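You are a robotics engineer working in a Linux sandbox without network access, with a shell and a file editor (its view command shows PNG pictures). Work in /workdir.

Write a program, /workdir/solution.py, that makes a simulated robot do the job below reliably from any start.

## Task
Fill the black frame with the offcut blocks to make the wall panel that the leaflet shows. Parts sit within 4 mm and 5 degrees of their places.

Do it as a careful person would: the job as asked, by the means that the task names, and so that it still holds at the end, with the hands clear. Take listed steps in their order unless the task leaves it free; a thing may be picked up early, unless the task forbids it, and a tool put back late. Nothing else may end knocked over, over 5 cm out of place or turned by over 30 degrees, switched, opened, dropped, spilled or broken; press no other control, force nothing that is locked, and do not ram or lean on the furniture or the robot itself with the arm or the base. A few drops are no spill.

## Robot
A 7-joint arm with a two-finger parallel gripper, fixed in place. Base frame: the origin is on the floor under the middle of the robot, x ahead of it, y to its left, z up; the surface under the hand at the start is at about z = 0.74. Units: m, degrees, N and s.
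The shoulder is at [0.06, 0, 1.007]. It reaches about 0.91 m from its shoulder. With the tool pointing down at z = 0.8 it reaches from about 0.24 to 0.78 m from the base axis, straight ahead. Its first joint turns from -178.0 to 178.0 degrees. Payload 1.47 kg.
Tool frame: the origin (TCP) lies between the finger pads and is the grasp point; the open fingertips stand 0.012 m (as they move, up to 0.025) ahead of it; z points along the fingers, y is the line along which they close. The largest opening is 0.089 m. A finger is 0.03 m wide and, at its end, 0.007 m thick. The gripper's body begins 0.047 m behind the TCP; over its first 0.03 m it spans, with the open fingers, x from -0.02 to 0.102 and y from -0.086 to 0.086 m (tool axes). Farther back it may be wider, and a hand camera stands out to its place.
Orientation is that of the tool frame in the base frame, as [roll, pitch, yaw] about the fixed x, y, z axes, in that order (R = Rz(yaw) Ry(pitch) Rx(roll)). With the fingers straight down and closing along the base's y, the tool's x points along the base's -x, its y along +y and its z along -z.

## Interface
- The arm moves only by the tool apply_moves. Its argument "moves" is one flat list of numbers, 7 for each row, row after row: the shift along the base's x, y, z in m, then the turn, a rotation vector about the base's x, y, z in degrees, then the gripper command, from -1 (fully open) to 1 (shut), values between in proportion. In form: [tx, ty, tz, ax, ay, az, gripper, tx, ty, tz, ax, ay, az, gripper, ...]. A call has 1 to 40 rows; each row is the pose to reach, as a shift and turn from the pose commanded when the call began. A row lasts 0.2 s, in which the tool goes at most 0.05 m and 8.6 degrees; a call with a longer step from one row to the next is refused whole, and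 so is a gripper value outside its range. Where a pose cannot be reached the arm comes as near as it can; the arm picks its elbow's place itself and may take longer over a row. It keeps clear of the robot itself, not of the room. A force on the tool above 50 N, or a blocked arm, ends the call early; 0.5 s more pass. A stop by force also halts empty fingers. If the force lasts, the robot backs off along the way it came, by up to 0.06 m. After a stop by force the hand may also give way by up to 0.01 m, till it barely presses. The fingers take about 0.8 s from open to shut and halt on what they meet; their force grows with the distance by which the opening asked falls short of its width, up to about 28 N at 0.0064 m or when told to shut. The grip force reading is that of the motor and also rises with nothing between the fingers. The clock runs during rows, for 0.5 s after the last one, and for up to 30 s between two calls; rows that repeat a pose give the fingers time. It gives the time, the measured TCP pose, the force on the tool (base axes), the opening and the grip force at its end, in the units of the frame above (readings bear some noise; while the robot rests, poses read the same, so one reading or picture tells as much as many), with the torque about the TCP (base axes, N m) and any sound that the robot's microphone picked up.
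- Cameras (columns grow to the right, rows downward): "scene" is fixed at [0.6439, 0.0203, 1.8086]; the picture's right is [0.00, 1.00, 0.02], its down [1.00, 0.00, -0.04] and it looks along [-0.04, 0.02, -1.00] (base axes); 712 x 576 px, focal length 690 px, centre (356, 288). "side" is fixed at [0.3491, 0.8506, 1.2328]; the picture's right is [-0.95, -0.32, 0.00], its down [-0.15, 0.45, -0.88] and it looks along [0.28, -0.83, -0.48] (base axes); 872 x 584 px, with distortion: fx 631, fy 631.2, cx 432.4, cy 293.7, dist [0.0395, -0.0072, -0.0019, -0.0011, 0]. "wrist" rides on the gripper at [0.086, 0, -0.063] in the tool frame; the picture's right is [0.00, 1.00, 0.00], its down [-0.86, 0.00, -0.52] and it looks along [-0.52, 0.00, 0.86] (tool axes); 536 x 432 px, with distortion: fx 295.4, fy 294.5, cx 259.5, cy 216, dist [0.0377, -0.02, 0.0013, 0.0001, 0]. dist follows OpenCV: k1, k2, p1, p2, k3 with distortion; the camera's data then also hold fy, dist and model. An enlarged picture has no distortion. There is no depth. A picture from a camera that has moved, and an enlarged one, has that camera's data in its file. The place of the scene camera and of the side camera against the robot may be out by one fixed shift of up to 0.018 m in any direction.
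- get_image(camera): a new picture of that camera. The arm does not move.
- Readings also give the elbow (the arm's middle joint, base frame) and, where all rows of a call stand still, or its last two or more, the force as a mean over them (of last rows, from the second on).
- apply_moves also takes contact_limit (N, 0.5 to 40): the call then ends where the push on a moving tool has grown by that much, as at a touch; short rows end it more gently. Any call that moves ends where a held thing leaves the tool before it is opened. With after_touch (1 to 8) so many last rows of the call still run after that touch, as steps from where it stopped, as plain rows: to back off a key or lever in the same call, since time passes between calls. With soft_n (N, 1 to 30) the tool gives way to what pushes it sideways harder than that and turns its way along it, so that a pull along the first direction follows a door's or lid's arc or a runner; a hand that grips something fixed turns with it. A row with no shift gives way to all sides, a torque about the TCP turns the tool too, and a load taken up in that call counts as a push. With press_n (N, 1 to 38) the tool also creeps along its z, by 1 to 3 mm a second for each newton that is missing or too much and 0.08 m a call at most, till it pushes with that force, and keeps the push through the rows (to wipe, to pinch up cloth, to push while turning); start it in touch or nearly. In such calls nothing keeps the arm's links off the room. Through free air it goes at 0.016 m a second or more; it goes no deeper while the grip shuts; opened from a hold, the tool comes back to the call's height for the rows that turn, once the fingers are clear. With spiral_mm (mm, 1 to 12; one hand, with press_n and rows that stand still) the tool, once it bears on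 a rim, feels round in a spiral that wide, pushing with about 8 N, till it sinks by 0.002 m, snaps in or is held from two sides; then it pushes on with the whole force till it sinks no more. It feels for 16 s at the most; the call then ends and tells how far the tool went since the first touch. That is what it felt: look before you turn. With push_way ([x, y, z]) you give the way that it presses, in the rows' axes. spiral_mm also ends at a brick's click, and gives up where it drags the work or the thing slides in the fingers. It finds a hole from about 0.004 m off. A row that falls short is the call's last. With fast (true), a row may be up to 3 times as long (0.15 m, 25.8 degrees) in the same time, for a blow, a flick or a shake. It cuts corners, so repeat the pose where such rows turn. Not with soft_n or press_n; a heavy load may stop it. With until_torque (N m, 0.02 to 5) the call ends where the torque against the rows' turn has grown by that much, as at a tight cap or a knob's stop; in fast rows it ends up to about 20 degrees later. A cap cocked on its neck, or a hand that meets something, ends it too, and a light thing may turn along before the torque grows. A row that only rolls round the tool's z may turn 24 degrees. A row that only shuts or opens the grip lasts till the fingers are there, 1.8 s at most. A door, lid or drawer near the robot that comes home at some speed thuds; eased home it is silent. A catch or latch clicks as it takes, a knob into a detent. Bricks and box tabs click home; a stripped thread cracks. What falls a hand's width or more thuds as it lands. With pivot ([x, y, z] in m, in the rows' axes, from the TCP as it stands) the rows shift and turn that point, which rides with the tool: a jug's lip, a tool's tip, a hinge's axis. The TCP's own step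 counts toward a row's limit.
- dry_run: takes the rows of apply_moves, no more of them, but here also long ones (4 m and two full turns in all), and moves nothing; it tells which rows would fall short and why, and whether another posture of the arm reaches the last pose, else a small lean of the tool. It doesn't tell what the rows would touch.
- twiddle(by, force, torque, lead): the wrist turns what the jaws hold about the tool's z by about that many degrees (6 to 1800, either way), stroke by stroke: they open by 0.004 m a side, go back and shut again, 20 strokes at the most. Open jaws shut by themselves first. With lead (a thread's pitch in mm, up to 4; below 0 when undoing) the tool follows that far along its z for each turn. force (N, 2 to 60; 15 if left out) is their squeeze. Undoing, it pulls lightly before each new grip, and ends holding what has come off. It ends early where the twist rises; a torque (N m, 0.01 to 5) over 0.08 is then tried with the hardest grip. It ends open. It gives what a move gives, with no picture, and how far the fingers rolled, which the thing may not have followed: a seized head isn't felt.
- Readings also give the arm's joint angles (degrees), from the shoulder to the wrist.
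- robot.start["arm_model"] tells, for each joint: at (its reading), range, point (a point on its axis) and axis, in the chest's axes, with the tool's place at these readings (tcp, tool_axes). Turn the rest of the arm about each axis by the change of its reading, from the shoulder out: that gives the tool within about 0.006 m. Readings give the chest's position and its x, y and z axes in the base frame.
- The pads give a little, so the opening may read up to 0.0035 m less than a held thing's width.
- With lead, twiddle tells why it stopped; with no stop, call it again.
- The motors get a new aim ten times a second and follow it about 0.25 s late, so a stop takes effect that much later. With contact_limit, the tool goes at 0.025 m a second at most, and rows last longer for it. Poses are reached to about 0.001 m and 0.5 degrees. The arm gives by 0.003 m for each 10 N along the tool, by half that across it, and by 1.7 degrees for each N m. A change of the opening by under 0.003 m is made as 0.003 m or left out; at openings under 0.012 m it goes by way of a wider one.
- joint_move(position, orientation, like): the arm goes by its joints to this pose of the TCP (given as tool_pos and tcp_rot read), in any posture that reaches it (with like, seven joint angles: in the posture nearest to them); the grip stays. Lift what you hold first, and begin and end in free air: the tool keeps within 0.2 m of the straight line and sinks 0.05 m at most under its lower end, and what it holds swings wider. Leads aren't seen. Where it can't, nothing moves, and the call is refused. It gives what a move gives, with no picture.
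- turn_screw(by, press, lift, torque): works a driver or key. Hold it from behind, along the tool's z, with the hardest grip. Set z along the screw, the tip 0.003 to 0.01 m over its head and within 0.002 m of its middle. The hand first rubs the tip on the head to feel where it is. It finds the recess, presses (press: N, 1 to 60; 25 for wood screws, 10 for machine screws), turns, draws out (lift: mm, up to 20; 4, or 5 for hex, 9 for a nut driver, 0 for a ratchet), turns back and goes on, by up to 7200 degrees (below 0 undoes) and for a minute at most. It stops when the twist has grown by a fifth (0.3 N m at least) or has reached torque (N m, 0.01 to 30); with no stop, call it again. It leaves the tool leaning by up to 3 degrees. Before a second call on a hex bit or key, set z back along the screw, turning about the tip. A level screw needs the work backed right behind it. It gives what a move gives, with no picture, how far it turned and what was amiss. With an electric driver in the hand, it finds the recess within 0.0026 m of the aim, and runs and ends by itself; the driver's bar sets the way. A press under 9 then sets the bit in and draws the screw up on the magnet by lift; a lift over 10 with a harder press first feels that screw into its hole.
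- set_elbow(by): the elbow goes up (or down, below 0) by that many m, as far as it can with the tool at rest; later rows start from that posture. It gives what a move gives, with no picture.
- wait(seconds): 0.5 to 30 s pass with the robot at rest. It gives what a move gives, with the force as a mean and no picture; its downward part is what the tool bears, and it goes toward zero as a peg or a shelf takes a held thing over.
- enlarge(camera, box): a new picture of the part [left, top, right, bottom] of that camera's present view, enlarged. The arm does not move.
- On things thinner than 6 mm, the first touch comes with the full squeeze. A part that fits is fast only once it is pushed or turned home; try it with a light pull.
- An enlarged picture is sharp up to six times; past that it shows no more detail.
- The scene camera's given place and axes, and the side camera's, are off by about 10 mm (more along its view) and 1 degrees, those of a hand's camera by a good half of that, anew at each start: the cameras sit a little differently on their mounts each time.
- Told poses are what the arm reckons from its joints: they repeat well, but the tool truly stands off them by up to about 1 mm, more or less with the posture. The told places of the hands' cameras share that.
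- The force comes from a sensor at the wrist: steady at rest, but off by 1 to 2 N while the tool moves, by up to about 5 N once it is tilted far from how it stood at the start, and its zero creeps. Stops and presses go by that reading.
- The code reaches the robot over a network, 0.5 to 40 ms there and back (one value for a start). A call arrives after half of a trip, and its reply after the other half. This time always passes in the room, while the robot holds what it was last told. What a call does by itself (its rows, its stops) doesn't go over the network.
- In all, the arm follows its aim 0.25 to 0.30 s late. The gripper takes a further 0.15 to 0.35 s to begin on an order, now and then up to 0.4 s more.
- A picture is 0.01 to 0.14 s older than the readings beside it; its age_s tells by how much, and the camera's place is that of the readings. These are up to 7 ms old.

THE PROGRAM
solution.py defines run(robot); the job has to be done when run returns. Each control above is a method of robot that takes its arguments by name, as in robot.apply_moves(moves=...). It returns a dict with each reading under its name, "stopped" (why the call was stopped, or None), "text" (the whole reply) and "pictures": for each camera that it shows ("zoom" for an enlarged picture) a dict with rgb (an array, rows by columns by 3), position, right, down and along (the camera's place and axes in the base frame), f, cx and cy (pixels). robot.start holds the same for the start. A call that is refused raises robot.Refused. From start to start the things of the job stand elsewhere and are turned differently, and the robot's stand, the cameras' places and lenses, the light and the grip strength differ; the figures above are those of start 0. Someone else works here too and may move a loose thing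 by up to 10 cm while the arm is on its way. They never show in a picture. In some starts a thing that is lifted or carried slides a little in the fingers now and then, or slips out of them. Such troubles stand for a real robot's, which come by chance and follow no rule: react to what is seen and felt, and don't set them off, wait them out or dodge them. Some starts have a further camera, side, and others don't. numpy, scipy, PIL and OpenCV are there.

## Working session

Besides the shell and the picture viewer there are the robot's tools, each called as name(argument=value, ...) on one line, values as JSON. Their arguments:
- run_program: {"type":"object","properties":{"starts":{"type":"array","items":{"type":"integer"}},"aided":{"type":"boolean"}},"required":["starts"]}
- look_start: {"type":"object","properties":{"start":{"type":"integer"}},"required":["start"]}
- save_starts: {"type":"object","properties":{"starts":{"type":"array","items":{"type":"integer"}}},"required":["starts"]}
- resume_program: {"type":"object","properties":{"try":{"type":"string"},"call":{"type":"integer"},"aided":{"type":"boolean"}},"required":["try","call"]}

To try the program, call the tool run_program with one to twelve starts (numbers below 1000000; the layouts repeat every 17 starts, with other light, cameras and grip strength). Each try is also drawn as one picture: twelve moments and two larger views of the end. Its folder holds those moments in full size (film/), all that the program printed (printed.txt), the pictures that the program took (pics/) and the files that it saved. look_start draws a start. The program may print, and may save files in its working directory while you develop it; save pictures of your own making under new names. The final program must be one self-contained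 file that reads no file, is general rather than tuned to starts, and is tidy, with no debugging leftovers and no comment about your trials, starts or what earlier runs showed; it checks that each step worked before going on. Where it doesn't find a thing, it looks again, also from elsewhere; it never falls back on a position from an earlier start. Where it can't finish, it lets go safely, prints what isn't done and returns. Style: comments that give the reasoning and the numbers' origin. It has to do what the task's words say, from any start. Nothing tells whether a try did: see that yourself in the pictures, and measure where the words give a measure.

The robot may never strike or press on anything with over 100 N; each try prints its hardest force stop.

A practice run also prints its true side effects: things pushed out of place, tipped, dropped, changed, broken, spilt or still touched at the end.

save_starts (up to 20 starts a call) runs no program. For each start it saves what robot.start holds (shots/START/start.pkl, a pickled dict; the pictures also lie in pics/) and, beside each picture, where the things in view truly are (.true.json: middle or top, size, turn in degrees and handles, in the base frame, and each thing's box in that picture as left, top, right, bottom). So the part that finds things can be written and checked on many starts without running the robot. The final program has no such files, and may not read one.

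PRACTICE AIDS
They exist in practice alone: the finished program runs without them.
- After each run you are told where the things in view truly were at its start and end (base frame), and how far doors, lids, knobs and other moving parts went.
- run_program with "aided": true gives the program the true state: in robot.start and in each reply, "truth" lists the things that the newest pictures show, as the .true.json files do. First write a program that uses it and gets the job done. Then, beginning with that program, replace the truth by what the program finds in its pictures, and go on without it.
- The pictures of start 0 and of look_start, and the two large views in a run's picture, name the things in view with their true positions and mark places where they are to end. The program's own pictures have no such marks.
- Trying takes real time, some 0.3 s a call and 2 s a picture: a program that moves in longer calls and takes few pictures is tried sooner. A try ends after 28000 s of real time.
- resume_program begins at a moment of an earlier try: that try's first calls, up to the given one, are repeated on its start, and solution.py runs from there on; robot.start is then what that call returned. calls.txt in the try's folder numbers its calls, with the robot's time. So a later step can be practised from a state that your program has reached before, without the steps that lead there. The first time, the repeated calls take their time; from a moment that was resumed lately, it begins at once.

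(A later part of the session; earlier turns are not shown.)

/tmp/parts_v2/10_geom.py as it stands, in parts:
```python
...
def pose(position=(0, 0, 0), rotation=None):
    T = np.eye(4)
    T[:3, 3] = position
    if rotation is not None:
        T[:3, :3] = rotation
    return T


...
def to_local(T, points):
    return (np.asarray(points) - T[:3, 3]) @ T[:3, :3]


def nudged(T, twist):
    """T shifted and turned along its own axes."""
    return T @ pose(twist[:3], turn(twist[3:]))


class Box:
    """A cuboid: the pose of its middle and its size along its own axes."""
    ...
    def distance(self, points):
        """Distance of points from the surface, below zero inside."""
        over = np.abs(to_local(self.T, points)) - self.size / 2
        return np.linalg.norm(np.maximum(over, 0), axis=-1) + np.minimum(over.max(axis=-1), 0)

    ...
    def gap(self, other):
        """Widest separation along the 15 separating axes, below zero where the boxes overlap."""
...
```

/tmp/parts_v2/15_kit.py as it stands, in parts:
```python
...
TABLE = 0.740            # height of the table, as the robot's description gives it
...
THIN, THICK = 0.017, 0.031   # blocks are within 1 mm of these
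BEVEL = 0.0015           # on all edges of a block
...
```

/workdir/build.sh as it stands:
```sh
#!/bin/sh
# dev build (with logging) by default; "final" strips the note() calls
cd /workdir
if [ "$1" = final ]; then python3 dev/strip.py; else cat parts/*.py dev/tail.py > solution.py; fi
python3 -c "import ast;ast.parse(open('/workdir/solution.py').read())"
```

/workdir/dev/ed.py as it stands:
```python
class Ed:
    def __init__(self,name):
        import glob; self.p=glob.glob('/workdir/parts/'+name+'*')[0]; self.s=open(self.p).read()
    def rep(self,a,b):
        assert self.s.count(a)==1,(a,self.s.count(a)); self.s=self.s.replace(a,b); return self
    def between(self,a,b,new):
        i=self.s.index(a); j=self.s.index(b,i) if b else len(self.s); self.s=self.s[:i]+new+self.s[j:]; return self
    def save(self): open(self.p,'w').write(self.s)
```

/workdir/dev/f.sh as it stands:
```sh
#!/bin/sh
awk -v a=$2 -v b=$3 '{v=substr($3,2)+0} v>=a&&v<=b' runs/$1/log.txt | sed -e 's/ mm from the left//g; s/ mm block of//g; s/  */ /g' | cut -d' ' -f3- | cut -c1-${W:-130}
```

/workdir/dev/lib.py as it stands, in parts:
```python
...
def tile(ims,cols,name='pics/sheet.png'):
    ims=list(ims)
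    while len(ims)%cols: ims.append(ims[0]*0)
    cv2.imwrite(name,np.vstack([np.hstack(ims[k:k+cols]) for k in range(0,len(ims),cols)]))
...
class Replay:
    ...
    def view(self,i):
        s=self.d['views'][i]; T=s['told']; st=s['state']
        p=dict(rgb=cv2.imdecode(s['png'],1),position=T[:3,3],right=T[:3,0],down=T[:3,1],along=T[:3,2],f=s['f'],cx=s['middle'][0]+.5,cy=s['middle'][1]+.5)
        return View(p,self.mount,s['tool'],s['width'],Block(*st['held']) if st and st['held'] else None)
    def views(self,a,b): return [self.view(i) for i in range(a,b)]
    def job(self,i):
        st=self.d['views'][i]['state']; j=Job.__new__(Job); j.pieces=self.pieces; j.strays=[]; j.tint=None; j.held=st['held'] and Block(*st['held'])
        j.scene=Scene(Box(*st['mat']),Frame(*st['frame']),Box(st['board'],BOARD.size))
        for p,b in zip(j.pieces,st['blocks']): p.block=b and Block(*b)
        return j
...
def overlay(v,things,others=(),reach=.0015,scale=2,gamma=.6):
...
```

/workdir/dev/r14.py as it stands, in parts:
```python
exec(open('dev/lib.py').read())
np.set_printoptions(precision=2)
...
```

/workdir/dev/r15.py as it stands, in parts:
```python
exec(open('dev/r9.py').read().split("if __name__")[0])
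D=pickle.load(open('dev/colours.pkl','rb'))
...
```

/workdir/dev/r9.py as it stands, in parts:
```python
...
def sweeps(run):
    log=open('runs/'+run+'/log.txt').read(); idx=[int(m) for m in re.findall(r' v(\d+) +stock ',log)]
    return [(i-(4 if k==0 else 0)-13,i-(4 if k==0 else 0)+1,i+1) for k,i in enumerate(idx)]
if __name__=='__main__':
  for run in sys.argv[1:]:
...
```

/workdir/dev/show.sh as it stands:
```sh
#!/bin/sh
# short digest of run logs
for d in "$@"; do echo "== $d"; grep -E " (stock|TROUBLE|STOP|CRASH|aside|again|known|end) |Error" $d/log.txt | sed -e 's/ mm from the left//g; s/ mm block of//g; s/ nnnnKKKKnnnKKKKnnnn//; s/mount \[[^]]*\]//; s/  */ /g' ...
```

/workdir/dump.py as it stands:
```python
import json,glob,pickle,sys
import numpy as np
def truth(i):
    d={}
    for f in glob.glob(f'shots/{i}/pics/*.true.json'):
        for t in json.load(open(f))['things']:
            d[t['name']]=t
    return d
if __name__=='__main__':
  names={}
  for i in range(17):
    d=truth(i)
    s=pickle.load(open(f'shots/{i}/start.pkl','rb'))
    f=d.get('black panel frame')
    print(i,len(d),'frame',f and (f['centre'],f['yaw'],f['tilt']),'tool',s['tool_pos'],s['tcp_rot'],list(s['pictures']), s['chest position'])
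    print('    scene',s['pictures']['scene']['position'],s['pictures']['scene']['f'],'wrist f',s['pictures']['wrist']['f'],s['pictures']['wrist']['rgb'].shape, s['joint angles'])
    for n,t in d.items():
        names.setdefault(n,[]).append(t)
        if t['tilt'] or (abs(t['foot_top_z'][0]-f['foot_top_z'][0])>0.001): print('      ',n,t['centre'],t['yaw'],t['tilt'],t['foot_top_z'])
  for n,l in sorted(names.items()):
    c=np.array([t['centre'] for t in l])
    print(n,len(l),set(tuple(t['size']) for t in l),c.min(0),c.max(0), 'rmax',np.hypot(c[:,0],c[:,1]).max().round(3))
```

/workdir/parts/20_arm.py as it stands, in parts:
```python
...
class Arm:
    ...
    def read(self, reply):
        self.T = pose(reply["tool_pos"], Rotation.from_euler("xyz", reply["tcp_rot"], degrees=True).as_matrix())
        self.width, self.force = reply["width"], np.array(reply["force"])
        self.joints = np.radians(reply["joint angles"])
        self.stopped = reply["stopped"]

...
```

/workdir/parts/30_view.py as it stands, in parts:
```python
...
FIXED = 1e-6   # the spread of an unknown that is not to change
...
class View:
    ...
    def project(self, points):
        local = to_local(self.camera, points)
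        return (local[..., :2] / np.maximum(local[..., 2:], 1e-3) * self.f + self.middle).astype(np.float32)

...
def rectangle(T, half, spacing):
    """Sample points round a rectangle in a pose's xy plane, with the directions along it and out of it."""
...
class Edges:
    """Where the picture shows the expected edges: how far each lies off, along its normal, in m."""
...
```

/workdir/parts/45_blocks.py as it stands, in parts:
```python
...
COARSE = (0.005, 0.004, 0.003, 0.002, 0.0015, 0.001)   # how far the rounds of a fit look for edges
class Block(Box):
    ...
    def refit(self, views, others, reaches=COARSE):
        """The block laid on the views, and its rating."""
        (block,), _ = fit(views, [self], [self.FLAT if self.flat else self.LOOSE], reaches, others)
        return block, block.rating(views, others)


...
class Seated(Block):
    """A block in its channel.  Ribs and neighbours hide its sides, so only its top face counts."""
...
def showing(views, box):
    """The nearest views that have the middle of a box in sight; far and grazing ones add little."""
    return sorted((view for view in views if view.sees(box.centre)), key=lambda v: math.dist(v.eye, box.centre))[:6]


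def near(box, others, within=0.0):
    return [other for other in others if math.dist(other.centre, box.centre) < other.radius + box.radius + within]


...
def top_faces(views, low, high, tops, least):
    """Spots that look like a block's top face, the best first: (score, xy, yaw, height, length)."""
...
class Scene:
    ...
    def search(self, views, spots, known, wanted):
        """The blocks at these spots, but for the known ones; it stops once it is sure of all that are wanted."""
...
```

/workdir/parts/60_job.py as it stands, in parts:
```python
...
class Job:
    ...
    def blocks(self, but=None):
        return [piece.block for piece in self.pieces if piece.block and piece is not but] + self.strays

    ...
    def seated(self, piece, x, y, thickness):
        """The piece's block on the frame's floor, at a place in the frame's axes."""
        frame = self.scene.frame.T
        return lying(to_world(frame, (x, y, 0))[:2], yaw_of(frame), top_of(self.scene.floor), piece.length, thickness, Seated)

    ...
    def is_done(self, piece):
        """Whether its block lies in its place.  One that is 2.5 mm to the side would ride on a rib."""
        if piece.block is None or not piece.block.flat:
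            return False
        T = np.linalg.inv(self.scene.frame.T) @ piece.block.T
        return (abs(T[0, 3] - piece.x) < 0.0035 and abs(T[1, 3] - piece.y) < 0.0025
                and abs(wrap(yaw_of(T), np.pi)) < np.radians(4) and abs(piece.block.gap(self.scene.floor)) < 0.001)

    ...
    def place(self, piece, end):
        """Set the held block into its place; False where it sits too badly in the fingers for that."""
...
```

run_program(starts=[23])

```text
start 23: the program ran to its end; ended at 944 s after 573 calls; force stops 0; side effects: none; picture: runs/014_start23/film.png
truly, at the start (base frame, m): black panel frame middle [0.567, -0.041, 0.76], turned -169.0 degrees; long thin oak block middle [0.652, 0.218, 0.76], turned -90.0 degrees; short thin walnut block middle [0.638, 0.395, 0.761], turned 33.0 degrees; medium thin grey block middle [0.518, -0.352, 0.76], turned -91.0 degrees; medium thin red block middle [0.518, -0.246, 0.761], turned -89.0 degrees; short thick red block middle [0.652, -0.234, 0.767], turned -91.0 degrees; longest thick maple block middle [0.719, -0.27, 0.768], turned -91.0 degrees; medium thick walnut block middle [0.585, -0.352, 0.767], turned -91.0 degrees; short thick cherry block middle [0.803, 0.294, 0.756], turned 67.0 degrees; longest thin grey block middle [0.451, -0.352, 0.76], turned -92.0 degrees; medium thin cherry block middle [0.585, -0.246, 0.761], turned -91.0 degrees; long thin maple block middle [0.719, 0.3, 0.76], turned -92.0 degrees; long thick walnut block middle [0.652, -0.34, 0.768], turned -88.0 degrees; short thick maple block middle [0.518, 0.194, 0.767], turned -89.0 degrees; long thick red block middle [0.518, 0.3, 0.767], turned -88.0 degrees; short thick grey block middle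 [0.451, -0.234, 0.768], turned -88.0 degrees
truly, at the end (base frame, m): black panel frame middle [0.571, -0.041, 0.76], turned -169.0 degrees; long thin oak block middle [0.68, -0.088, 0.769], turned -169.0 degrees; short thin walnut block middle [0.609, -0.101, 0.77], turned 11.0 degrees; medium thin grey block middle [0.55, -0.113, 0.769], turned 11.0 degrees; medium thin red block middle [0.48, -0.128, 0.77], turned 11.0 degrees; short thick red block middle [0.696, -0.044, 0.776], turned 11.0 degrees; longest thick maple block middle [0.613, -0.061, 0.777], turned 11.0 degrees; medium thick walnut block middle [0.519, -0.079, 0.776], turned 11.0 degrees; short thick cherry block middle [0.459, -0.091, 0.777], turned 11.0 degrees; longest thin grey block middle [0.653, -0.012, 0.769], turned 11.0 degrees; medium thin cherry block middle [0.558, -0.031, 0.77], turned 11.0 degrees; long thin maple block middle [0.476, -0.046, 0.769], turned -169.0 degrees; long thick walnut block middle [0.657, 0.03, 0.777], turned 11.0 degrees; short thick maple block middle [0.586, 0.016, 0.776], turned -169.0 degrees; long thick red block middle [0.515, 0.002, 0.776], turned -169.0 degrees; short thick grey block middle [0.443, -0.012, 0.777], turned 11.0 degrees
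Setback: the thin 48 mm block of row 1, 96 mm from the left is no longer in its place.
Setback: the thin 48 mm block of row 1, 96 mm from the left is no longer in its place.
Setback: the thin 72 mm block of row 1, 216 mm from the left did not stay in its place.
Setback: the thin 72 mm block of row 3, 120 mm from the left did not stay in its place.
Setback: the thick 120 mm block of row 2, 48 mm from the left did not stay in its place.
```

```bash
cd /workdir && W=170 dev/show.sh runs/014_start23 && dev/f.sh 014_start23 20 50
```

```text
== runs/014_start23
 77 70 v23 stock frame [564.2 -28.54 760. ] -168.98 [312.43 220.43 16. ] missing [] strays [] leaning []
 142 164 v31 TROUBLE the thin 48 row 1, 96 is no longer in its place
 152 174 v33 aside 0.46 [ 652.2 -167.54 760.21]
 181 214 v47 known the thin 48 row 1, 96 0.35 0.52 d [0.86 0.01 0. ] [-0. -0. -0.03] t18.0
 187 214 v47 stock frame [564.46 -28.49 760. ] -168.99 [312.43 220.43 16. ] missing [] strays [] leaning []
 210 243 v50 TROUBLE the thin 48 row 1, 96 is no longer in its place
 241 286 v64 stock frame [565.87 -28.32 760. ] -168.76 [312.43 220.43 16. ] missing [] strays [] leaning []
 263 315 v67 TROUBLE the thin 72 row 1, 216 did not stay in its place
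 289 354 v81 known the thin 72 row 1, 144 0.55 0.68 d [-0.2 -0.23 -0.05] [-0. -0. -0.01] t16.9
 289 354 v81 known the thin 72 row 1, 216 0.35 0.50 d [ 1.06 0.48 -0. ] [-0. -0. -0.02] t18.0
 340 354 v81 stock frame [566.14 -28.32 760. ] -168.78 [312.43 220.43 16. ] missing [] strays [] leaning []
 394 434 v87 TROUBLE the thin 72 row 3, 120 did not stay in its place
 423 473 v101 known the thin 72 row 3, 120 0.35 0.51 d [ 0.96 -0.17 0. ] [-0. -0. 0.07] t18.0
 423 473 v101 stock frame [566.33 -28.36 760. ] -168.73 [312.43 220.43 16. ] missing [] strays [] leaning []
 440 495 v104 aside -0.37 [712.2 282.46 760.5 ]
 579 646 v133 known the thin 48 row 1, 96 0.35 0.51 d [ 0.46 -0.18 0. ] [ 0. 0. -0.02] t18.0
 579 646 v133 known the thin 72 row 1, 216 0.35 0.50 d [-0.14 -0.01 -0.04] [-0. -0. 0.05] t17.9
 579 646 v133 known the thin 72 row 3, 120 0.35 0.46 d [-1.76 0.18 -0.01] [-0. -0. -0.01] t18.0
 580 646 v133 stock frame [567.8 -27.93 760. ] -168.90 [312.43 220.43 16. ] missing [] strays [] leaning []
 622 699 v139 TROUBLE the thick 120 row 2, 48 did not stay in its place
 650 737 v153 known the thin 72 row 1, 216 0.35 0.50 d [ 0.16 0.13 -0.03] [-0. -0. 0.] t17.9
 650 737 v153 known the thin 72 row 3, 120 0.35 0.48 d [-0.23 0.16 0.01] [-0. -0. -0.08] t18.0
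 651 737 v153 stock frame [567.99 -27.93 760. ] -168.90 [312.43 220.43 16. ] missing [] strays [] leaning []
 692 788 v159 aside 1.77 [712.2 282.46 768. ]
 838 944 v188 known the thick 48 row 2, 240 0.35 0.49 d [-0.52 0.61 0. ] [-0. -0. 0.] t32.0
 838 944 v188 known the thin 72 row 3, 120 0.35 0.48 d [0.04 0.61 0. ] [ 0. -0. 0.12] t18.0
 839 944 v188 stock frame [568.45 -27.9 760. ] -168.85 [312.43 220.43 16. ] missing [] strays [] leaning []
 839 944 v188 end 19
70 v23 colours [0.08 0.06 0.04 0.04 0.13 0.11 0.04 0.05 0.04 0.1 0.17 0.09 0.12 0.09 0.04 0.1 0.04 0.03 0.06]
70 v23 stock mount [ 0.08 -0.21 -1.62 5.78 6.72 8.92] frame [564.2 -28.54 760. ] -168.98 [312.43 220.43 16. ] missing [] strays []
70 v23 lay the thin 96 row 1, 0 -1
107 v24 look 0.86 d [ 0.33 -0.08 0.08] [-0. -0. -0.04] t16.7
113 v24 held 0.036 0.000 [ 0.26 -0. 24.74]
116 v25 in hand 0.79 -0.55 d [-0.65 0.55 0.24] [-0. -0.15 0. ] t16.7
116 v25 frame 0.93 [0.24 0.26 2.27] d [-0.36 0.17 -0.05] [-0. -0. -0.02] t16.0
122 v25 down -0.28 [ 0.3 -0.1 2.7] [ 0.77 0.1 -0.16]
126 v26 frame 0.88 [0.23 0.19 1.9 ] d [-0.04 -0.05 0.03] [-0. -0. 0.01] t16.0
126 v26 placed 0.82 [-0.59 -0.13] -0.053
126 v26 lay the thin 48 row 1, 96 -1.00
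130 v27 look 0.83 d [ 0.17 -0.12 0.15] [0. 0. 0.12] t18.0
135 v27 held 0.036 0.000 [ 0.23 -0. 24.2 ]
140 v28 in hand 0.68 -0.30 d [0.42 0.3 1.08] [-0. 0.07 0. ] t18.0
140 v28 frame 0.82 [1.32 0.2 2.22] d [ 2.03 -0.1 -0.17] [-0. -0. 0.01] t16.0
140 v28 neighbour 0.66 d [-0.69 -0.36 0.01] [ 0. -0. -0.02] t16.8
145 v28 pushed 3.50 [-0.1 0.1 0.1] [ 3.3 0.33 10.28]
147 v28 down 0.97 [-0.7 0.6 5.5] [3.79 0.39 0.98]
151 v29 frame 0.86 [0.89 0.16 1.91] d [ 0.53 0.08 -0.26] [-0. -0. -0.03] t16.0
151 v29 neighbour 0.66 d [-1.62 -0.16 0. ] [0. 0. 0.15] t16.8
151 v29 placed 0.60 [-3.3 0.07] 0.035
151 v29 lay the thin 72 row 1, 144 -1.00
154 v30 look 0.74 d [ 0.38 0.07 -0.07] [ 0. -0. 0.66] t16.4
160 v30 held 0.036 0.000 [-0.12 -0. 23.79]
164 v31 in hand 0.72 -0.61 d [-0.22 -0.61 0.78] [0. 0.11 0. ] t16.4
164 v31 frame 0.90 [1.4 0.25 3.68] d [ 0.35 -0.32 -0.07] [-0. -0. -0.] t16.0
164 v31 neighbour 0.47 d [-1.46 -0.04 0. ] [ 0. -0. 0.06] t18.0
164 v31 TROUBLE the thin 48 row 1, 96 is no longer in its place
167 v32 in hand 0.75 -0.76 d [-0.05 -0.21 -0.12] [-0. 0. 0.] t16.4
169 v33 in hand 0.75 -0.36 d [ 0.05 0.22 -0.42] [-0. 0.1 -0. ] t16.4
174 v33 aside 0.46 [ 652.2 -167.54 760.21]
214 v47 known the thin 48 row 1, 96 0.35 0.52 d [0.86 0.01 0. ] [-0. -0. -0.03] t18.0
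214 v47 colours [0.04 0.02 0.03 0.02 0.05 0.05 0.01 0.02 0.03 0.05 0.07 0.04 0.05 0.04 0.03 0.03 0.03 0.01 0.02]
214 v47 stock mount [ 0.08 -0.21 -1.62 5.78 6.72 8.92] frame [564.46 -28.49 760. ] -168.99 [312.43 220.43 16. ] missing [] strays 
214 v47 lay the thin 72 row 1, 144 -1.00
225 v48 look 0.77 d [-0.11 0.22 0.08] [ 0. 0. -0.17] t16.5
230 v48 held 0.036 0.000 [ 0.13 0. 24.43]
233 v49 in hand 0.73 -0.54 d [0.35 0.54 0.34] [-0. -0.05 0. ] t16.5
233 v49 frame 0.90 [1.99 0.26 3.48] d [ 1.25 -0.17 -0.06] [-0. -0. -0.] t16.0
233 v49 neighbour 0.45 d [-1.28 0.32 0. ] [-0. -0. 0.02] t18.0
238 v49 pushed 3.50 [-3. -0.7 0.1] [ 1.63 -0.15 9.74]
240 v49 down 0.25 [-2.3 0. 4.5] [3.1 0.03 0.34]
243 v50 frame 0.87 [0.69 0.18 2.14] d [-0.83 0.25 -0.3 ] [-0. -0. 0.17] t16.0
243 v50 neighbour 0.43 d [-1.26 -0.04 0. ] [ 0. -0. -0.02] t18.0
243 v50 TROUBLE the thin 48 row 1, 96 is no longer in its place
```

```bash
cd /workdir && cat > dev/r16.py <<'E'
exec(open('dev/lib.py').read())
R=Replay('runs/'+sys.argv[1]); ims=[]
for i in map(int,sys.argv[2:]):
    v=R.view(i); j=R.job(min(i+1,R.n-1))
    for p in j.pieces:
        if j.is_done(p) or (p.block and p.block.gap(j.scene.frame)<0): p.block=Seated(p.block.T,p.block.size)
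    th=[j.scene.frame]+[p.block for p in j.pieces if isinstance(p.block,Seated)]
    im=overlay(v,th,th[1:],reach=.002,scale=1.5); cv2.putText(im,str(i),(5,20),0,.7,(0,255,255),2); ims.append(im)
tile(ims,2)
E
python3 dev/r16.py 014_start23 28 29 31 49
```

```text
(no output)
```

View /workdir/pics/sheet.png

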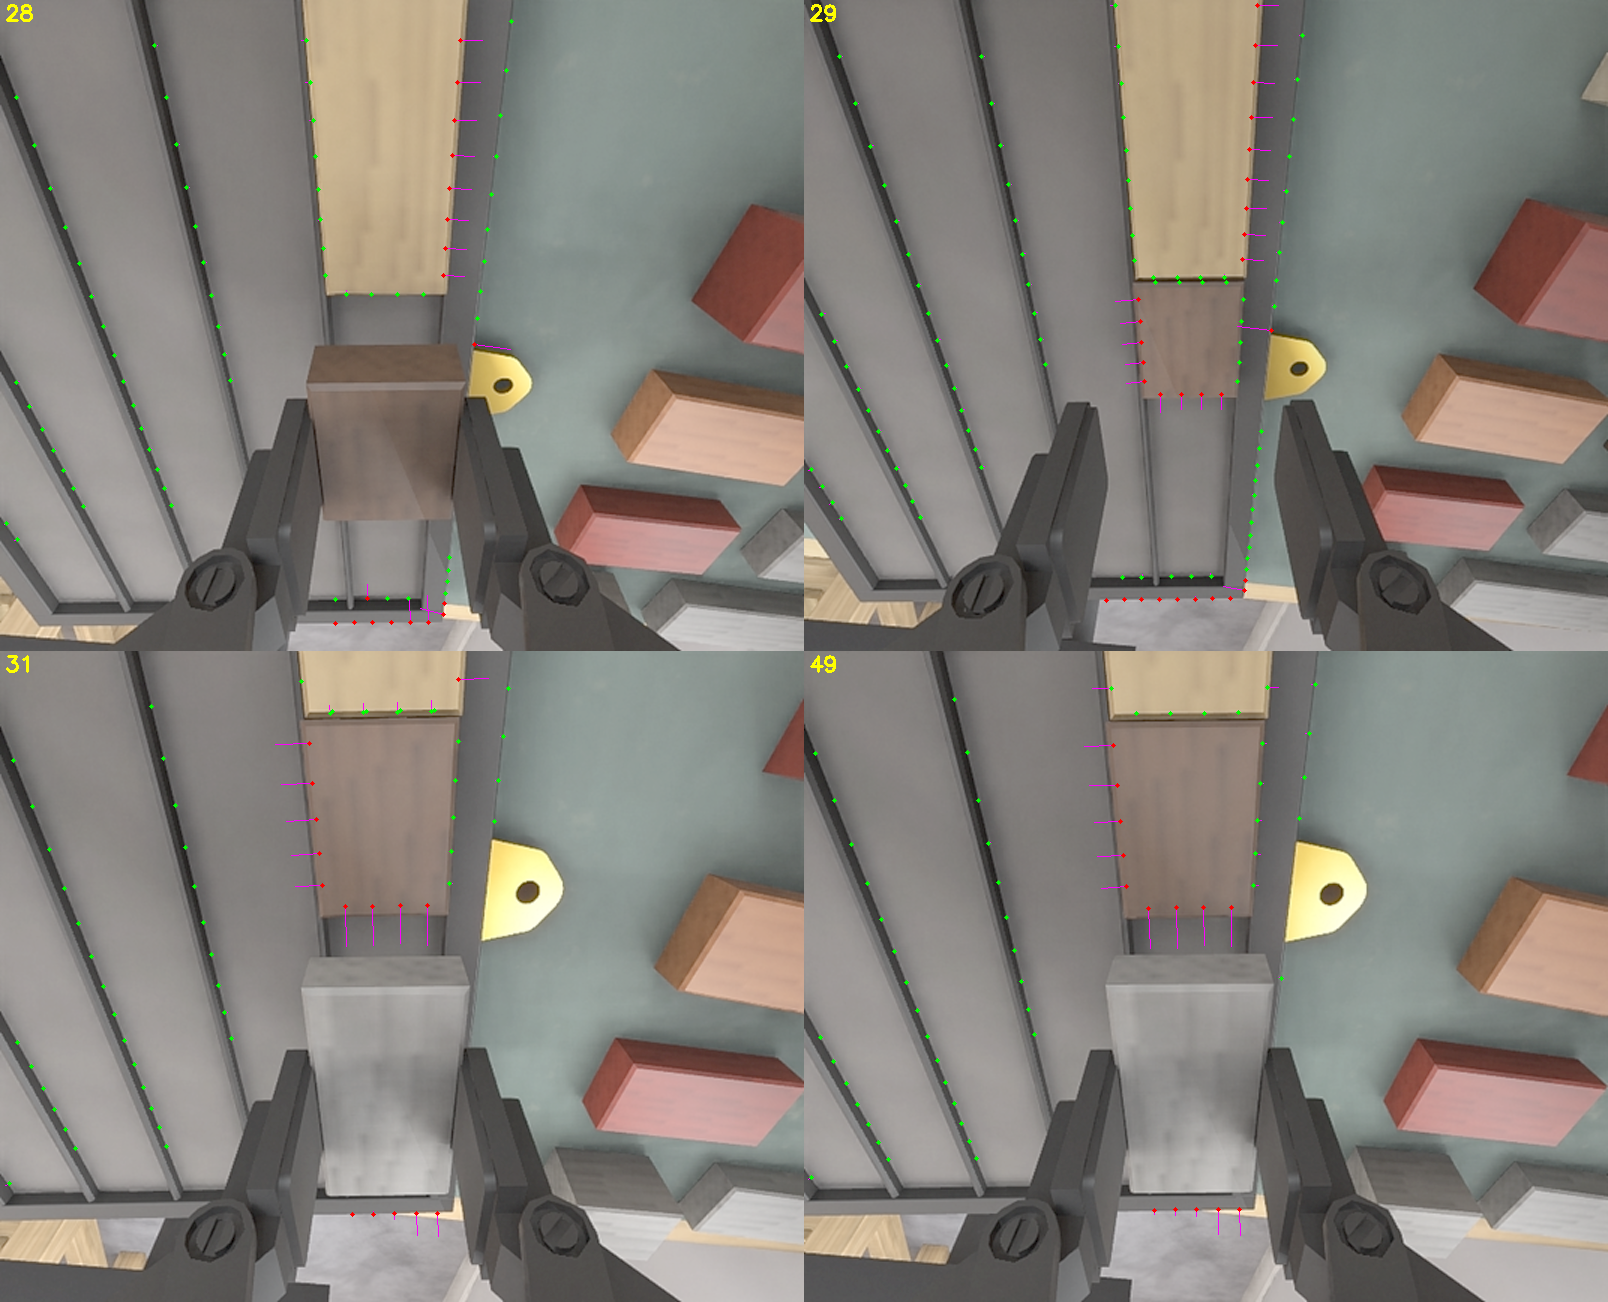

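```bash
cd /workdir && cat > dev/r17.py <<'E'
exec(open('dev/r9.py').read().split("if __name__")[0])
def mk(inset,tol,joint):
    class S2(Block):
        FLAT = Seated.FLAT; TOLERANCE=tol
        def edges(self, views, reach, others):
            half = self.size/2 - (inset,inset,BEVEL-inset)
            points, ways, _ = rectangle(nudged(self.T, (0, 0, half[2], 0, 0, 0)), half, 0.008)
            w=np.ones(len(points))
            for o in near(self,others): w[(o.distance(points)<0.004)&(np.abs(ways@self.T[:3,1])>.5)]=joint
            others = [Box(other.T, other.size - 0.005) for other in others]
            return [Edges(view, self, (points, ways, w), reach, [*others, *view.held]) for view in showing(views, self) or views[:1]]
    return S2
for run in sys.argv[1:]:
  R=Replay('runs/'+run); log=open('runs/'+run+'/log.txt').read(); S=sweeps(run)
  idx=[int(m) for m in re.findall(r' v(\d+) +placed ',log)]
  data=[]
  for i in idx:
    if i+2>=R.n: continue
    j0=R.job(i); before=[p.block is not None for p in j0.pieces]; j=R.job(i+1)
    k=[n for n,p in enumerate(j.pieces) if p.block and not before[n]]
    if not k: continue
    p=j.pieces[k[0]]; data.append((R.view(i),R.view(i+2) if re.search(r' v%d +neighbour'%(i+2),log) else None,p.block,j.blocks(but=p)))
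  sw=[]
  for a,b,nx in [S[1],S[len(S)//2],S[-1]]:
    j=R.job(min(nx,R.n-1)); V=R.views(a,b)
    for p in j.pieces:
        if p.block and p.block.gap(j.scene.frame)<0: sw.append((1,V,p.block,j.blocks(but=p)))
        else: sw.append((0,V,j.seated(p,p.x,p.y,THIN if p.thin else THICK),j.blocks(but=p)))
  for par in [(.00075,.0013,1),(0,.001,1),(0,.0013,1),(0,.001,.3),(.0003,.001,.3)]:
    K=mk(*par); rs=[];d=[];sp=[]
    for v1,v2,b,o in data:
        xs=[]
        for dx in (-.002,0,.002):
            q,r=K(nudged(b.T,(dx,0,0,0,0,0)),b.size).refit([v1],o,COARSE[2:]); xs.append(to_local(b.T,q.centre)[0]); 
            if dx==0: q1=q; rs.append(r)
        sp.append(np.ptp(xs))
        if v2: q2,r2=q1.refit([v2],o,COARSE[2:]); rs.append(r2); d.append(to_local(q1.T,q2.centre)[0])
    pr=[[],[]]
    for k,V,b,o in sw: pr[k].append(K(b.T,b.size).refit(V,o,COARSE[2:])[1])
    print(run,par,'close',np.sort(rs)[:3],np.median(rs).round(2),'dx',np.sort(np.abs(d))[::-1][:3]*1e3,'spread',np.sort(sp)[::-1][:3]*1e3,'present',np.sort(pr[1])[:3],'absent',np.sort(pr[0])[::-1][:3])
E
python3 dev/r17.py 014_start23 012_start20 012_start17
```

```text
014_start23 (0.00075, 0.0013, 1) close [0.46 0.49 0.53] 0.66 dx [2.23 1.82 1.71] spread [3.47 3.16 1.91] present [0.49 0.51 0.52] absent [0.35 0.33 0.32]
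014_start23 (0, 0.001, 1) close [0.62 0.64 0.65] 0.79 dx [0.97 0.9  0.37] spread [3.42 2.3  1.81] present [0.48 0.54 0.58] absent [0.32 0.31 0.31]
014_start23 (0, 0.0013, 1) close [0.66 0.67 0.69] 0.81 dx [0.97 0.9  0.37] spread [3.42 2.3  1.81] present [0.56 0.58 0.59] absent [0.35 0.33 0.33]
014_start23 (0, 0.001, 0.3) close [0.62 0.62 0.65] 0.82 dx [0.47 0.37 0.23] spread [3.42 1.96 1.03] present [0.55 0.58 0.58] absent [0.32 0.31 0.31]
014_start23 (0.0003, 0.001, 0.3) close [0.52 0.66 0.67] 0.72 dx [0.91 0.78 0.72] spread [3.47 1.4  1.37] present [0.5  0.5  0.54] absent [0.31 0.31 0.29]
012_start20 (0.00075, 0.0013, 1) close [0.43 0.63 0.64] 0.72 dx [1.84 0.81 0.47] spread [3.21 3.07 3.01] present [0.5  0.55 0.67] absent [0.32 0.29 0.28]
012_start20 (0, 0.001, 1) close [0.61 0.65 0.65] 0.73 dx [1.59 1.53 0.6 ] spread [3.24 3.17 2.7 ] present [0.56 0.61 0.62] absent [0.38 0.33 0.31]
012_start20 (0, 0.0013, 1) close [0.68 0.69 0.69] 0.77 dx [1.59 1.53 0.6 ] spread [3.24 3.17 2.7 ] present [0.52 0.67 0.71] absent [0.38 0.36 0.33]
012_start20 (0, 0.001, 0.3) close [0.58 0.59 0.59] 0.73 dx [1.53 0.6  0.54] spread [1.78 1.73 1.6 ] present [0.56 0.58 0.6 ] absent [0.38 0.33 0.31]
012_start20 (0.0003, 0.001, 0.3) close [0.51 0.59 0.65] 0.73 dx [1.23 0.91 0.85] spread [1.8  1.62 0.77] present [0.56 0.65 0.65] absent [0.34 0.28 0.28]
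012_start17 (0.00075, 0.0013, 1) close [0.46 0.48 0.64] 0.72 dx [1.54 1.4  1.26] spread [2.86 2.73 2.05] present [0.42 0.55 0.58] absent [0.42 0.34 0.33]
012_start17 (0, 0.001, 1) close [0.54 0.68 0.69] 0.89 dx [1.14 0.56 0.43] spread [3.15 2.74 2.58] present [0.61 0.67 0.69] absent [0.43 0.31 0.3 ]
012_start17 (0, 0.0013, 1) close [0.61 0.65 0.66] 0.85 dx [1.14 0.56 0.43] spread [3.15 2.74 2.58] present [0.7  0.71 0.74] absent [0.45 0.35 0.32]
012_start17 (0, 0.001, 0.3) close [0.57 0.62 0.68] 0.85 dx [0.9  0.67 0.56] spread [2.26 1.62 0.42] present [0.6  0.67 0.68] absent [0.42 0.31 0.3 ]
012_start17 (0.0003, 0.001, 0.3) close [0.55 0.65 0.65] 0.77 dx [0.7  0.61 0.33] spread [2.35 1.68 0.96] present [0.46 0.61 0.63] absent [0.41 0.32 0.31]
```

```bash
cd /workdir && cat > /tmp/e2.py <<'E'
import sys; sys.path.insert(0,'/workdir/dev')
from ed import Ed
Ed('45_blocks').between('''    TOLERANCE = 0.0013''','''

def lying(''','''    TOLERANCE = 0.001

    def edges(self, views, reach, others):
        """The lower border of the top's bevel: there the wood ends, seen from above."""
        points, ways, _ = rectangle(nudged(self.T, (0, 0, self.size[2] / 2 - BEVEL, 0, 0, 0)), self.size / 2, 0.008)
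        weights, at_end = np.ones(len(points)), np.abs(ways @ self.T[:3, 1]) > 0.5
        for other in near(self, others):   # a joint shows three lines, and is easily misread
            weights[at_end & (other.distance(points) < 0.004)] = 0.3
        others = [Box(other.T, other.size - 0.005) for other in others]   # so that they do not hide the joints
        return [Edges(view, self, (points, ways, weights), reach, [*others, *view.held])
                for view in showing(views, self) or views[:1]]
''').save()
Ed('40_frame').rep('''    NUDGED = (0.003, 0.003, 0.001, FIXED, FIXED, 0.01, FIXED)   # the arm's told height is good to 1 mm''',
'''    NUDGED = (0.001, 0.002, 0.001, FIXED, FIXED, 0.01, FIXED)   # the arm's told pose is good to 1 mm''').save()
e=Ed('60_job')
e.rep('doubt[0, 0] > 0.0012','doubt[0, 0] > 0.0008')
e.rep('''THIN if piece.thin else THICK), 0.55)]''','''THIN if piece.thin else THICK), 0.52)]''')
e.rep('''0.35 if self.is_done(piece) else 0.5))''','''0.4 if self.is_done(piece) else 0.5))''')
e.rep('''if rating < 0.35 or not self.is_done(other)''','''if rating < 0.4 or not self.is_done(other)''')
e.rep('''        """Whether its block lies in its place.  One that is 2.5 mm to the side would ride on a rib."""
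''','''        """Whether its block lies on the floor of its channel, near its place.

        One that is 2.5 mm to the side would ride on a rib.  Along the row 5 mm will do: the
        blocks that follow push it home, and a full row leaves each only 1 mm either way.
        """
''')
e.rep('abs(T[0, 3] - piece.x) < 0.0035','abs(T[0, 3] - piece.x) < 0.005')
e.save()
E
python3 /tmp/e2.py && ./build.sh && W=110 dev/f.sh 014_start23 50 190 | grep -E "pushed|down|blocked" | paste - - | cut -c1-150
```

```text
310 v66 pushed 3.50 [-0.1 0.5 0. ] [ 3.52 -0.07 10.23]	312 v66 down 0.81 [-0.5 0.7 0.6] [ 3.52 -0.07 0.93]
406 v83 down 0.15 [-0.9 0.5 5.7] [0.7 0.17 0.36]	428 v86 pushed 3.80 [-0.3 0.3 0. ] [ 3.99 0.28 10.1 ]
430 v86 down 0.64 [-0.6 0.3 5.2] [4.09 0.11 0.7 ]	513 v106 pushed 6.30 [-3.6 -0.7 0.4] [ 4.51 -0.34 9.2 ]
516 v106 down -0.69 [-5.1 -0.1 5.3] [ 5.4 -0.02 -0.61]	538 v109 down 0.55 [-2.1 -0.2 5.2] [1.36 0.32 0.69]
559 v112 pushed 4.39 [0. 0.1 0.1] [3.97 0.4 9.31]	561 v112 down -0.67 [-3.3 0.2 6.4] [ 4.22 -0.1 -0.4 ]
581 v115 pushed 3.50 [0. 0.4 0. ] [ 3.22 -0.54 9.82]	584 v115 down 0.75 [-0.3 -0.1 6. ] [3.74 0.11 0.82]
605 v118 pushed 3.50 [-2.4 -0.1 0.5] [ 2.29 -0.22 9.57]	607 v118 down -0.20 [-1.4 0.2 0.6] [ 2.82 -0.35 -0.13]
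670 v135 down 0.91 [0.4 0.6 4.7] [ 0.64 -0.12 0.95]	693 v138 pushed 6.35 [-1.2 0. -0.5] [6.18 0.28 9.26]
695 v138 down 0.44 [-0.1 0.7 5.1] [6.21 0.16 0.55]	764 v155 pushed 3.50 [0. 0.2 0. ] [ 3.56 -0.25 9.91]
766 v155 down 0.62 [-0.4 0.3 1. ] [ 2.88 -0.12 0.71]	809 v161 pushed 3.50 [0. 0. 0.] [3.86 0.41 9.83]
811 v161 down 0.96 [0. 0.2 0.4] [ 3.02 -0.22 1.03]	834 v164 down 0.49 [-0.3 0.1 3.9] [ 1.13 -0.19 0.72]
856 v167 pushed 4.64 [0. 0.2 0. ] [4.49 0.31 9.78]	858 v167 down 0.005 [0.6 1.1 3.3] [4.39 0.54 0.08]
879 v170 pushed 3.50 [-0.1 0.1 -0.5] [ 2.93 -0.75 9.6 ]	881 v170 down 0.36 [-1.2 0.1 5.9] [ 3.69 -0.22 0.4 ]
903 v173 pushed 3.70 [0. 0. 0.3] [4.15 0.15 9.9 ]	905 v173 down 0.77 [-0.1 -0.1 0.7] [ 4.06 -0.03 0.9 ]
```

run_program(starts=[26,27,28])

```text
start 26: the program ran to its end; ended at 739 s after 447 calls; force stops 0; side effects: none; picture: runs/015_start26/film.png
truly, at the start (base frame, m): black panel frame middle [0.623, 0.08, 0.76], turned -90.0 degrees; long thin oak block middle [0.652, 0.318, 0.76], turned -90.0 degrees; short thin walnut block middle [0.461, 0.497, 0.761], turned -171.0 degrees; medium thin grey block middle [0.518, -0.252, 0.76], turned -91.0 degrees; medium thin red block middle [0.518, -0.146, 0.761], turned -89.0 degrees; short thick red block middle [0.652, -0.134, 0.767], turned -91.0 degrees; longest thick maple block middle [0.719, -0.17, 0.768], turned -91.0 degrees; medium thick walnut block middle [0.606, -0.28, 0.767], turned -23.0 degrees; short thick cherry block middle [0.799, 0.338, 0.756], turned 44.0 degrees; longest thin grey block middle [0.431, -0.236, 0.76], turned -110.0 degrees; medium thin cherry block middle [0.585, -0.146, 0.761], turned -91.0 degrees; long thin maple block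 middle [0.675, 0.488, 0.76], turned 0.0 degrees; long thick walnut block middle [0.711, -0.288, 0.768], turned 153.0 degrees; short thick maple block middle [0.52, 0.28, 0.767], turned 71.0 degrees; long thick red block middle [0.555, 0.491, 0.767], turned -81.0 degrees; short thick grey block middle [0.421, 0.197, 0.768], turned -8.0 degrees
truly, at the end (base frame, m): black panel frame middle [0.623, 0.082, 0.76], turned -90.0 degrees; long thin oak block middle [0.69, 0.179, 0.769], turned -90.0 degrees; short thin walnut block middle [0.691, 0.107, 0.77], turned 90.0 degrees; medium thin grey block middle [0.69, 0.047, 0.769], turned -90.0 degrees; medium thin red block middle [0.69, -0.025, 0.77], turned -90.0 degrees; short thick red block middle [0.65, 0.203, 0.776], turned -90.0 degrees; longest thick maple block middle [0.65, 0.119, 0.777], turned -90.0 degrees; medium thick walnut block middle [0.651, 0.023, 0.776], turned 90.0 degrees; short thick cherry block middle [0.651, -0.037, 0.777], turned 90.0 degrees; longest thin grey block middle [0.61, 0.167, 0.769], turned -90.0 degrees; medium thin cherry block middle [0.61, 0.071, 0.77], turned -90.0 degrees; long thin maple block middle [0.61, -0.013, 0.769], turned -90.0 degrees; long thick walnut block middle [0.57, 0.179, 0.777], turned -90.0 degrees; short thick maple block middle [0.57, 0.107, 0.776], turned 90.0 degrees; long thick red block middle [0.571, 0.035, 0.776], turned -90.0 degrees; short thick grey block middle [0.57, -0.037, 0.777], turned -90.0 degrees

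start 27: the program ran to its end; ended at 530 s after 246 calls; force stops 0; side effects: none; picture: runs/015_start27/film.png
truly, at the start (base frame, m): black panel frame middle [0.573, 0.08, 0.76], turned -90.0 degrees; long thin oak block middle [0.591, 0.318, 0.76], turned 127.0 degrees; short thin walnut block middle [0.504, 0.494, 0.761], turned 115.0 degrees; medium thin grey block middle [0.468, -0.252, 0.76], turned -91.0 degrees; medium thin red block middle [0.468, -0.146, 0.761], turned -89.0 degrees; short thick red block middle [0.749, -0.178, 0.755], turned 6.0 degrees; longest thick maple block middle [0.669, -0.17, 0.768], turned -91.0 degrees; medium thick walnut block middle [0.535, -0.252, 0.767], turned -91.0 degrees; short thick cherry block middle [0.769, 0.38, 0.756], turned 137.0 degrees; longest thin grey block middle [0.365, -0.168, 0.759], turned 75.0 degrees; medium thin cherry block middle [0.535, -0.146, 0.761], turned -91.0 degrees; long thin maple block middle [0.669, 0.4, 0.76], turned -92.0 degrees; long thick walnut block middle [0.602, -0.24, 0.768], turned -88.0 degrees; short thick maple block middle [0.468, 0.294, 0.767], turned -89.0 degrees; long thick red block middle [0.468, 0.4, 0.767], turned -88.0 degrees; short thick grey block middle [0.359, 0.106, 0.765], turned -154.0 degrees
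truly, at the end (base frame, m): black panel frame middle [0.573, 0.08, 0.76], turned -90.0 degrees; long thin oak block middle [0.591, 0.318, 0.76], turned 127.0 degrees; short thin walnut block middle [0.504, 0.494, 0.761], turned 115.0 degrees; medium thin grey block middle [0.468, -0.252, 0.76], turned -91.0 degrees; medium thin red block middle [0.468, -0.146, 0.761], turned -89.0 degrees; short thick red block middle [0.749, -0.178, 0.755], turned 6.0 degrees; longest thick maple block middle [0.669, -0.17, 0.768], turned -91.0 degrees; medium thick walnut block middle [0.535, -0.252, 0.767], turned -91.0 degrees; short thick cherry block middle [0.769, 0.38, 0.756], turned 137.0 degrees; longest thin grey block middle [0.365, -0.168, 0.759], turned 75.0 degrees; medium thin cherry block middle [0.535, -0.146, 0.761], turned -91.0 degrees; long thin maple block middle [0.669, 0.4, 0.76], turned -92.0 degrees; long thick walnut block middle [0.602, -0.24, 0.768], turned -88.0 degrees; short thick maple block middle [0.468, 0.294, 0.767], turned -89.0 degrees; long thick red block middle [0.468, 0.4, 0.767], turned -88.0 degrees; short thick grey block middle [0.359, 0.106, 0.765], turned -154.0 degrees
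Setback: the thick 48 mm block of row 4, 240 mm from the left is not to be seen.
Setback: the thick 48 mm block of row 4, 240 mm from the left is not to be seen.
Setback: the thick 48 mm block of row 4, 240 mm from the left is not to be seen.
Setback: the thick 48 mm block of row 4, 240 mm from the left is not to be seen.
Setback: the thick 48 mm block of row 4, 240 mm from the left is not to be seen.
Setback: the thick 48 mm block of row 4, 240 mm from the left is not to be seen.
Setback: the thick 48 mm block of row 4, 240 mm from the left is not to be seen.
Not done: the thin 96 mm block of row 1, 0 mm from the left.
Not done: the thin 48 mm block of row 1, 96 mm from the left.
Not done: the thin 72 mm block of row 1, 144 mm from the left.
Not done: the thin 72 mm block of row 1, 216 mm from the left.
Not done: the thick 48 mm block of row 2, 0 mm from the left.
Not done: the thick 120 mm block of row 2, 48 mm from the left.
Not done: the thick 72 mm block of row 2, 168 mm from the left.
Not done: the thick 48 mm block of row 2, 240 mm from the left.
Not done: the thin 120 mm block of row 3, 0 mm from the left.
Not done: the thin 72 mm block of row 3, 120 mm from the left.
Not done: the thin 96 mm block of row 3, 192 mm from the left.
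Not done: the thick 96 mm block of row 4, 0 mm from the left.
Not done: the thick 48 mm block of row 4, 96 mm from the left.
Not done: the thick 96 mm block of row 4, 144 mm from the left.
Not done: the thick 48 mm block of row 4, 240 mm from the left.
Not done: the thin 72 mm block of row 5, 0 mm from the left.
Not done: the thin 96 mm block of row 5, 72 mm from the left.
Not done: the thin 48 mm block of row 5, 168 mm from the left.
Not done: the thin 72 mm block of row 5, 216 mm from the left.

start 28: the program ran to its end; ended at 630 s after 370 calls; force stops 0; side effects: none; picture: runs/015_start28/film.png
truly, at the start (base frame, m): black panel frame middle [0.448, -0.007, 0.76], turned 171.0 degrees; long thin oak block middle [0.502, 0.218, 0.76], turned -90.0 degrees; short thin walnut block middle [0.435, 0.324, 0.761], turned -92.0 degrees; medium thin grey block middle [0.368, -0.352, 0.76], turned -91.0 degrees; medium thin red block middle [0.368, -0.246, 0.761], turned -89.0 degrees; short thick red block middle [0.553, -0.217, 0.767], turned 121.0 degrees; longest thick maple block middle [0.586, -0.367, 0.768], turned -68.0 degrees; medium thick walnut block middle [0.435, -0.352, 0.767], turned -91.0 degrees; short thick cherry block middle [0.667, 0.286, 0.756], turned -127.0 degrees; longest thin grey block middle [0.301, -0.352, 0.76], turned -92.0 degrees; medium thin cherry block middle [0.435, -0.246, 0.761], turned -91.0 degrees; long thin maple block middle [0.569, 0.3, 0.76], turned -92.0 degrees; long thick walnut block middle [0.502, -0.34, 0.768], turned -88.0 degrees; short thick maple block middle [0.368, 0.194, 0.767], turned -89.0 degrees; long thick red block middle [0.368, 0.3, 0.767], turned -88.0 degrees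; short thick grey block middle [0.296, -0.208, 0.768], turned 95.0 degrees
truly, at the end (base frame, m): black panel frame middle [0.451, -0.007, 0.76], turned 171.0 degrees; long thin oak block middle [0.537, -0.088, 0.769], turned 171.0 degrees; short thin walnut block middle [0.466, -0.077, 0.77], turned 171.0 degrees; medium thin grey block middle [0.406, -0.068, 0.769], turned -9.0 degrees; medium thin red block middle [0.335, -0.058, 0.77], turned -9.0 degrees; short thick red block middle [0.566, -0.052, 0.776], turned 171.0 degrees; longest thick maple block middle [0.483, -0.039, 0.777], turned -8.0 degrees; medium thick walnut block middle [0.388, -0.025, 0.776], turned -8.0 degrees; short thick cherry block middle [0.329, -0.016, 0.777], turned 172.0 degrees; longest thin grey block middle [0.537, -0.007, 0.769], turned -9.0 degrees; medium thin cherry block middle [0.442, 0.008, 0.77], turned -8.0 degrees; long thin maple block middle [0.359, 0.02, 0.769], turned 172.0 degrees; long thick walnut block middle [0.555, 0.031, 0.777], turned -9.0 degrees; short thick maple block middle [0.483, 0.042, 0.776], turned 172.0 degrees; long thick red block middle [0.412, 0.053, 0.776], turned 172.0 degrees; short thick grey block middle [0.341, 0.063, 0.777], turned 172.0 degrees
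```

```bash
cd /workdir; W=230 dev/show.sh runs/015_start26 runs/015_start27 runs/015_start28; python3 - <<'E'
import sys; sys.path.insert(0,'/workdir')
from dump import truth
for n,t in truth(10).items():
    if t['tilt']: print(n,t['centre'],t['yaw'],t['tilt'],t['foot_top_z'])
E
cat > dev/r18.py <<'E'
exec(open('dev/r9.py').read().split("if __name__")[0])
run=sys.argv[1]; k=int(sys.argv[2]); c0=np.array(list(map(float,sys.argv[3:6])))
R=Replay('runs/'+run); a,b,nx=sweeps(run)[k]; j=R.job(min(nx,R.n-1)); V=R.views(a,b); ims=[]
for v in showing(V,Box(pose(c0),(.01,)*3)):
    c=v.project(c0); half=60; scale=2
    M=np.float32([[scale,0,(half-c[0])*scale],[0,scale,(half-c[1])*scale]])
    ims.append(cv2.warpAffine(v.rgb[:,:,::-1],M,(int(2*half*scale),)*2,flags=cv2.INTER_CUBIC))
tile(ims,6)
spots=top_faces(V,c0-.12,c0+.12,TABLE+THIN+.013*np.arange(4),.1)
for s in [s for s in spots if np.linalg.norm(s[1]-c0[:2])<.03][:6]: print('%.2f'%s[0],s[1],np.degrees(s[2]).round(),s[3:])
E
python3 dev/r18.py 015_start27 0 .359 .106 .775
```

```text
== runs/015_start26
 105 68 v23 stock frame [610.1 80. 760. ] -89.98 [313.36 221.36 16. ] missing [] strays [] leaning []
 130 118 v26 aside -0.46 [650.1 379. 760.51]
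 189 186 v34 again 
 293 287 v48 aside -0.77 [635.1 409. 760.54]
 335 329 v54 aside 0.36 [500.1 379. 761. ]
 379 376 v59 again 
 411 405 v64 aside 0.74 [695.1 319. 761. ]
 492 490 v84 stock frame [610.12 81.6 760. ] -89.96 [313.36 221.36 16. ] missing [] strays [] leaning []
 572 581 v96 aside 0.95 [710.1 289. 768. ]
 717 739 v125 stock frame [610.19 81.53 760. ] -90.01 [313.36 221.36 16. ] missing [] strays [] leaning []
 717 739 v125 end 19
== runs/015_start27
 97 72 v23 stock frame [558.86 80.71 760. ] -89.94 [312.4 220.4 16. ] missing ['the thick 48 row 4, 240'] strays [] leaning [(120, 19)]
 97 72 v23 TROUBLE the thick 48 row 4, 240 is not to be seen
 180 142 v37 stock frame [558.85 80.93 760. ] -89.97 [312.4 220.4 16. ] missing ['the thick 48 row 4, 240'] strays [[534.0, -144.0, 761.0, np.float64(0.072)]] leaning [(120, 20)]
 180 142 v37 TROUBLE the thick 48 row 4, 240 is not to be seen
 223 212 v51 known the thin 72 row 3, 120 0.50 0.42 d [-0.99 1. -0.14] [-0. 0. -0.62] t16.3
 253 212 v51 stock frame [558.76 80.4 760. ] -89.97 [312.4 220.4 16. ] missing ['the thick 48 row 4, 240'] strays [] leaning [(120, 19)]
 253 212 v51 TROUBLE the thick 48 row 4, 240 is not to be seen
 333 285 v65 stock frame [558.72 80.39 760. ] -90.02 [312.4 220.4 16. ] missing ['the thick 48 row 4, 240'] strays [] leaning [(120, 19)]
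 333 285 v65 TROUBLE the thick 48 row 4, 240 is not to be seen
 415 356 v79 stock frame [558.89 80.66 760. ] -89.99 [312.4 220.4 16. ] missing ['the thick 48 row 4, 240'] strays [[534.0, -145.0, 761.0, np.float64(0.072)]] leaning [(120, 20)]
 415 356 v79 TROUBLE the thick 48 row 4, 240 is not to be seen
 459 426 v93 known the thin 72 row 3, 120 0.50 0.36 d [-1.31 0.78 -0.1 ] [ 0. 0. -0.17] t16.2
 492 426 v93 stock frame [558.93 80.55 760. ] -90.02 [312.4 220.4 16. ] missing ['the thick 48 row 4, 240'] strays [] leaning [(120, 19)]
 492 426 v93 TROUBLE the thick 48 row 4, 240 is not to be seen
 569 496 v107 stock frame [558.81 80.38 760. ] -90.05 [312.4 220.4 16. ] missing ['the thick 48 row 4, 240'] strays [] leaning [(120, 19)]
 569 496 v107 TROUBLE the thick 48 row 4, 240 is not to be seen
 582 530 v107 end 0
== runs/015_start28
 103 70 v23 stock frame [448.84 6.17 760. ] 171.23 [312.52 220.52 16. ] missing [] strays [] leaning []
 386 403 v70 stock frame [451.12 5.24 760. ] 171.51 [312.52 220.52 16. ] missing [] strays [] leaning []
 595 630 v108 stock frame [451.35 5.12 760. ] 171.52 [312.52 220.52 16. ] missing [] strays [] leaning []
 595 630 v108 end 19
longest thin grey block [0.365, -0.168, 0.759] 75.0 20 [0.739, 0.778]
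short thick grey block [0.359, 0.106, 0.765] -154.0 21 [0.739, 0.79]
0.27 [0.35 0.11] 112.0 (np.float64(0.783), 0.048)
0.23 [0.37 0.11] 32.0 (np.float64(0.783), 0.072)
0.21 [0.36 0.11] 20.0 (np.float64(0.77), 0.072)
0.20 [0.36 0.11] 24.0 (np.float64(0.757), 0.072)
0.20 [0.35 0.1 ] 20.0 (np.float64(0.77), 0.048)
0.19 [0.35 0.13] 112.0 (np.float64(0.783), 0.072)
```

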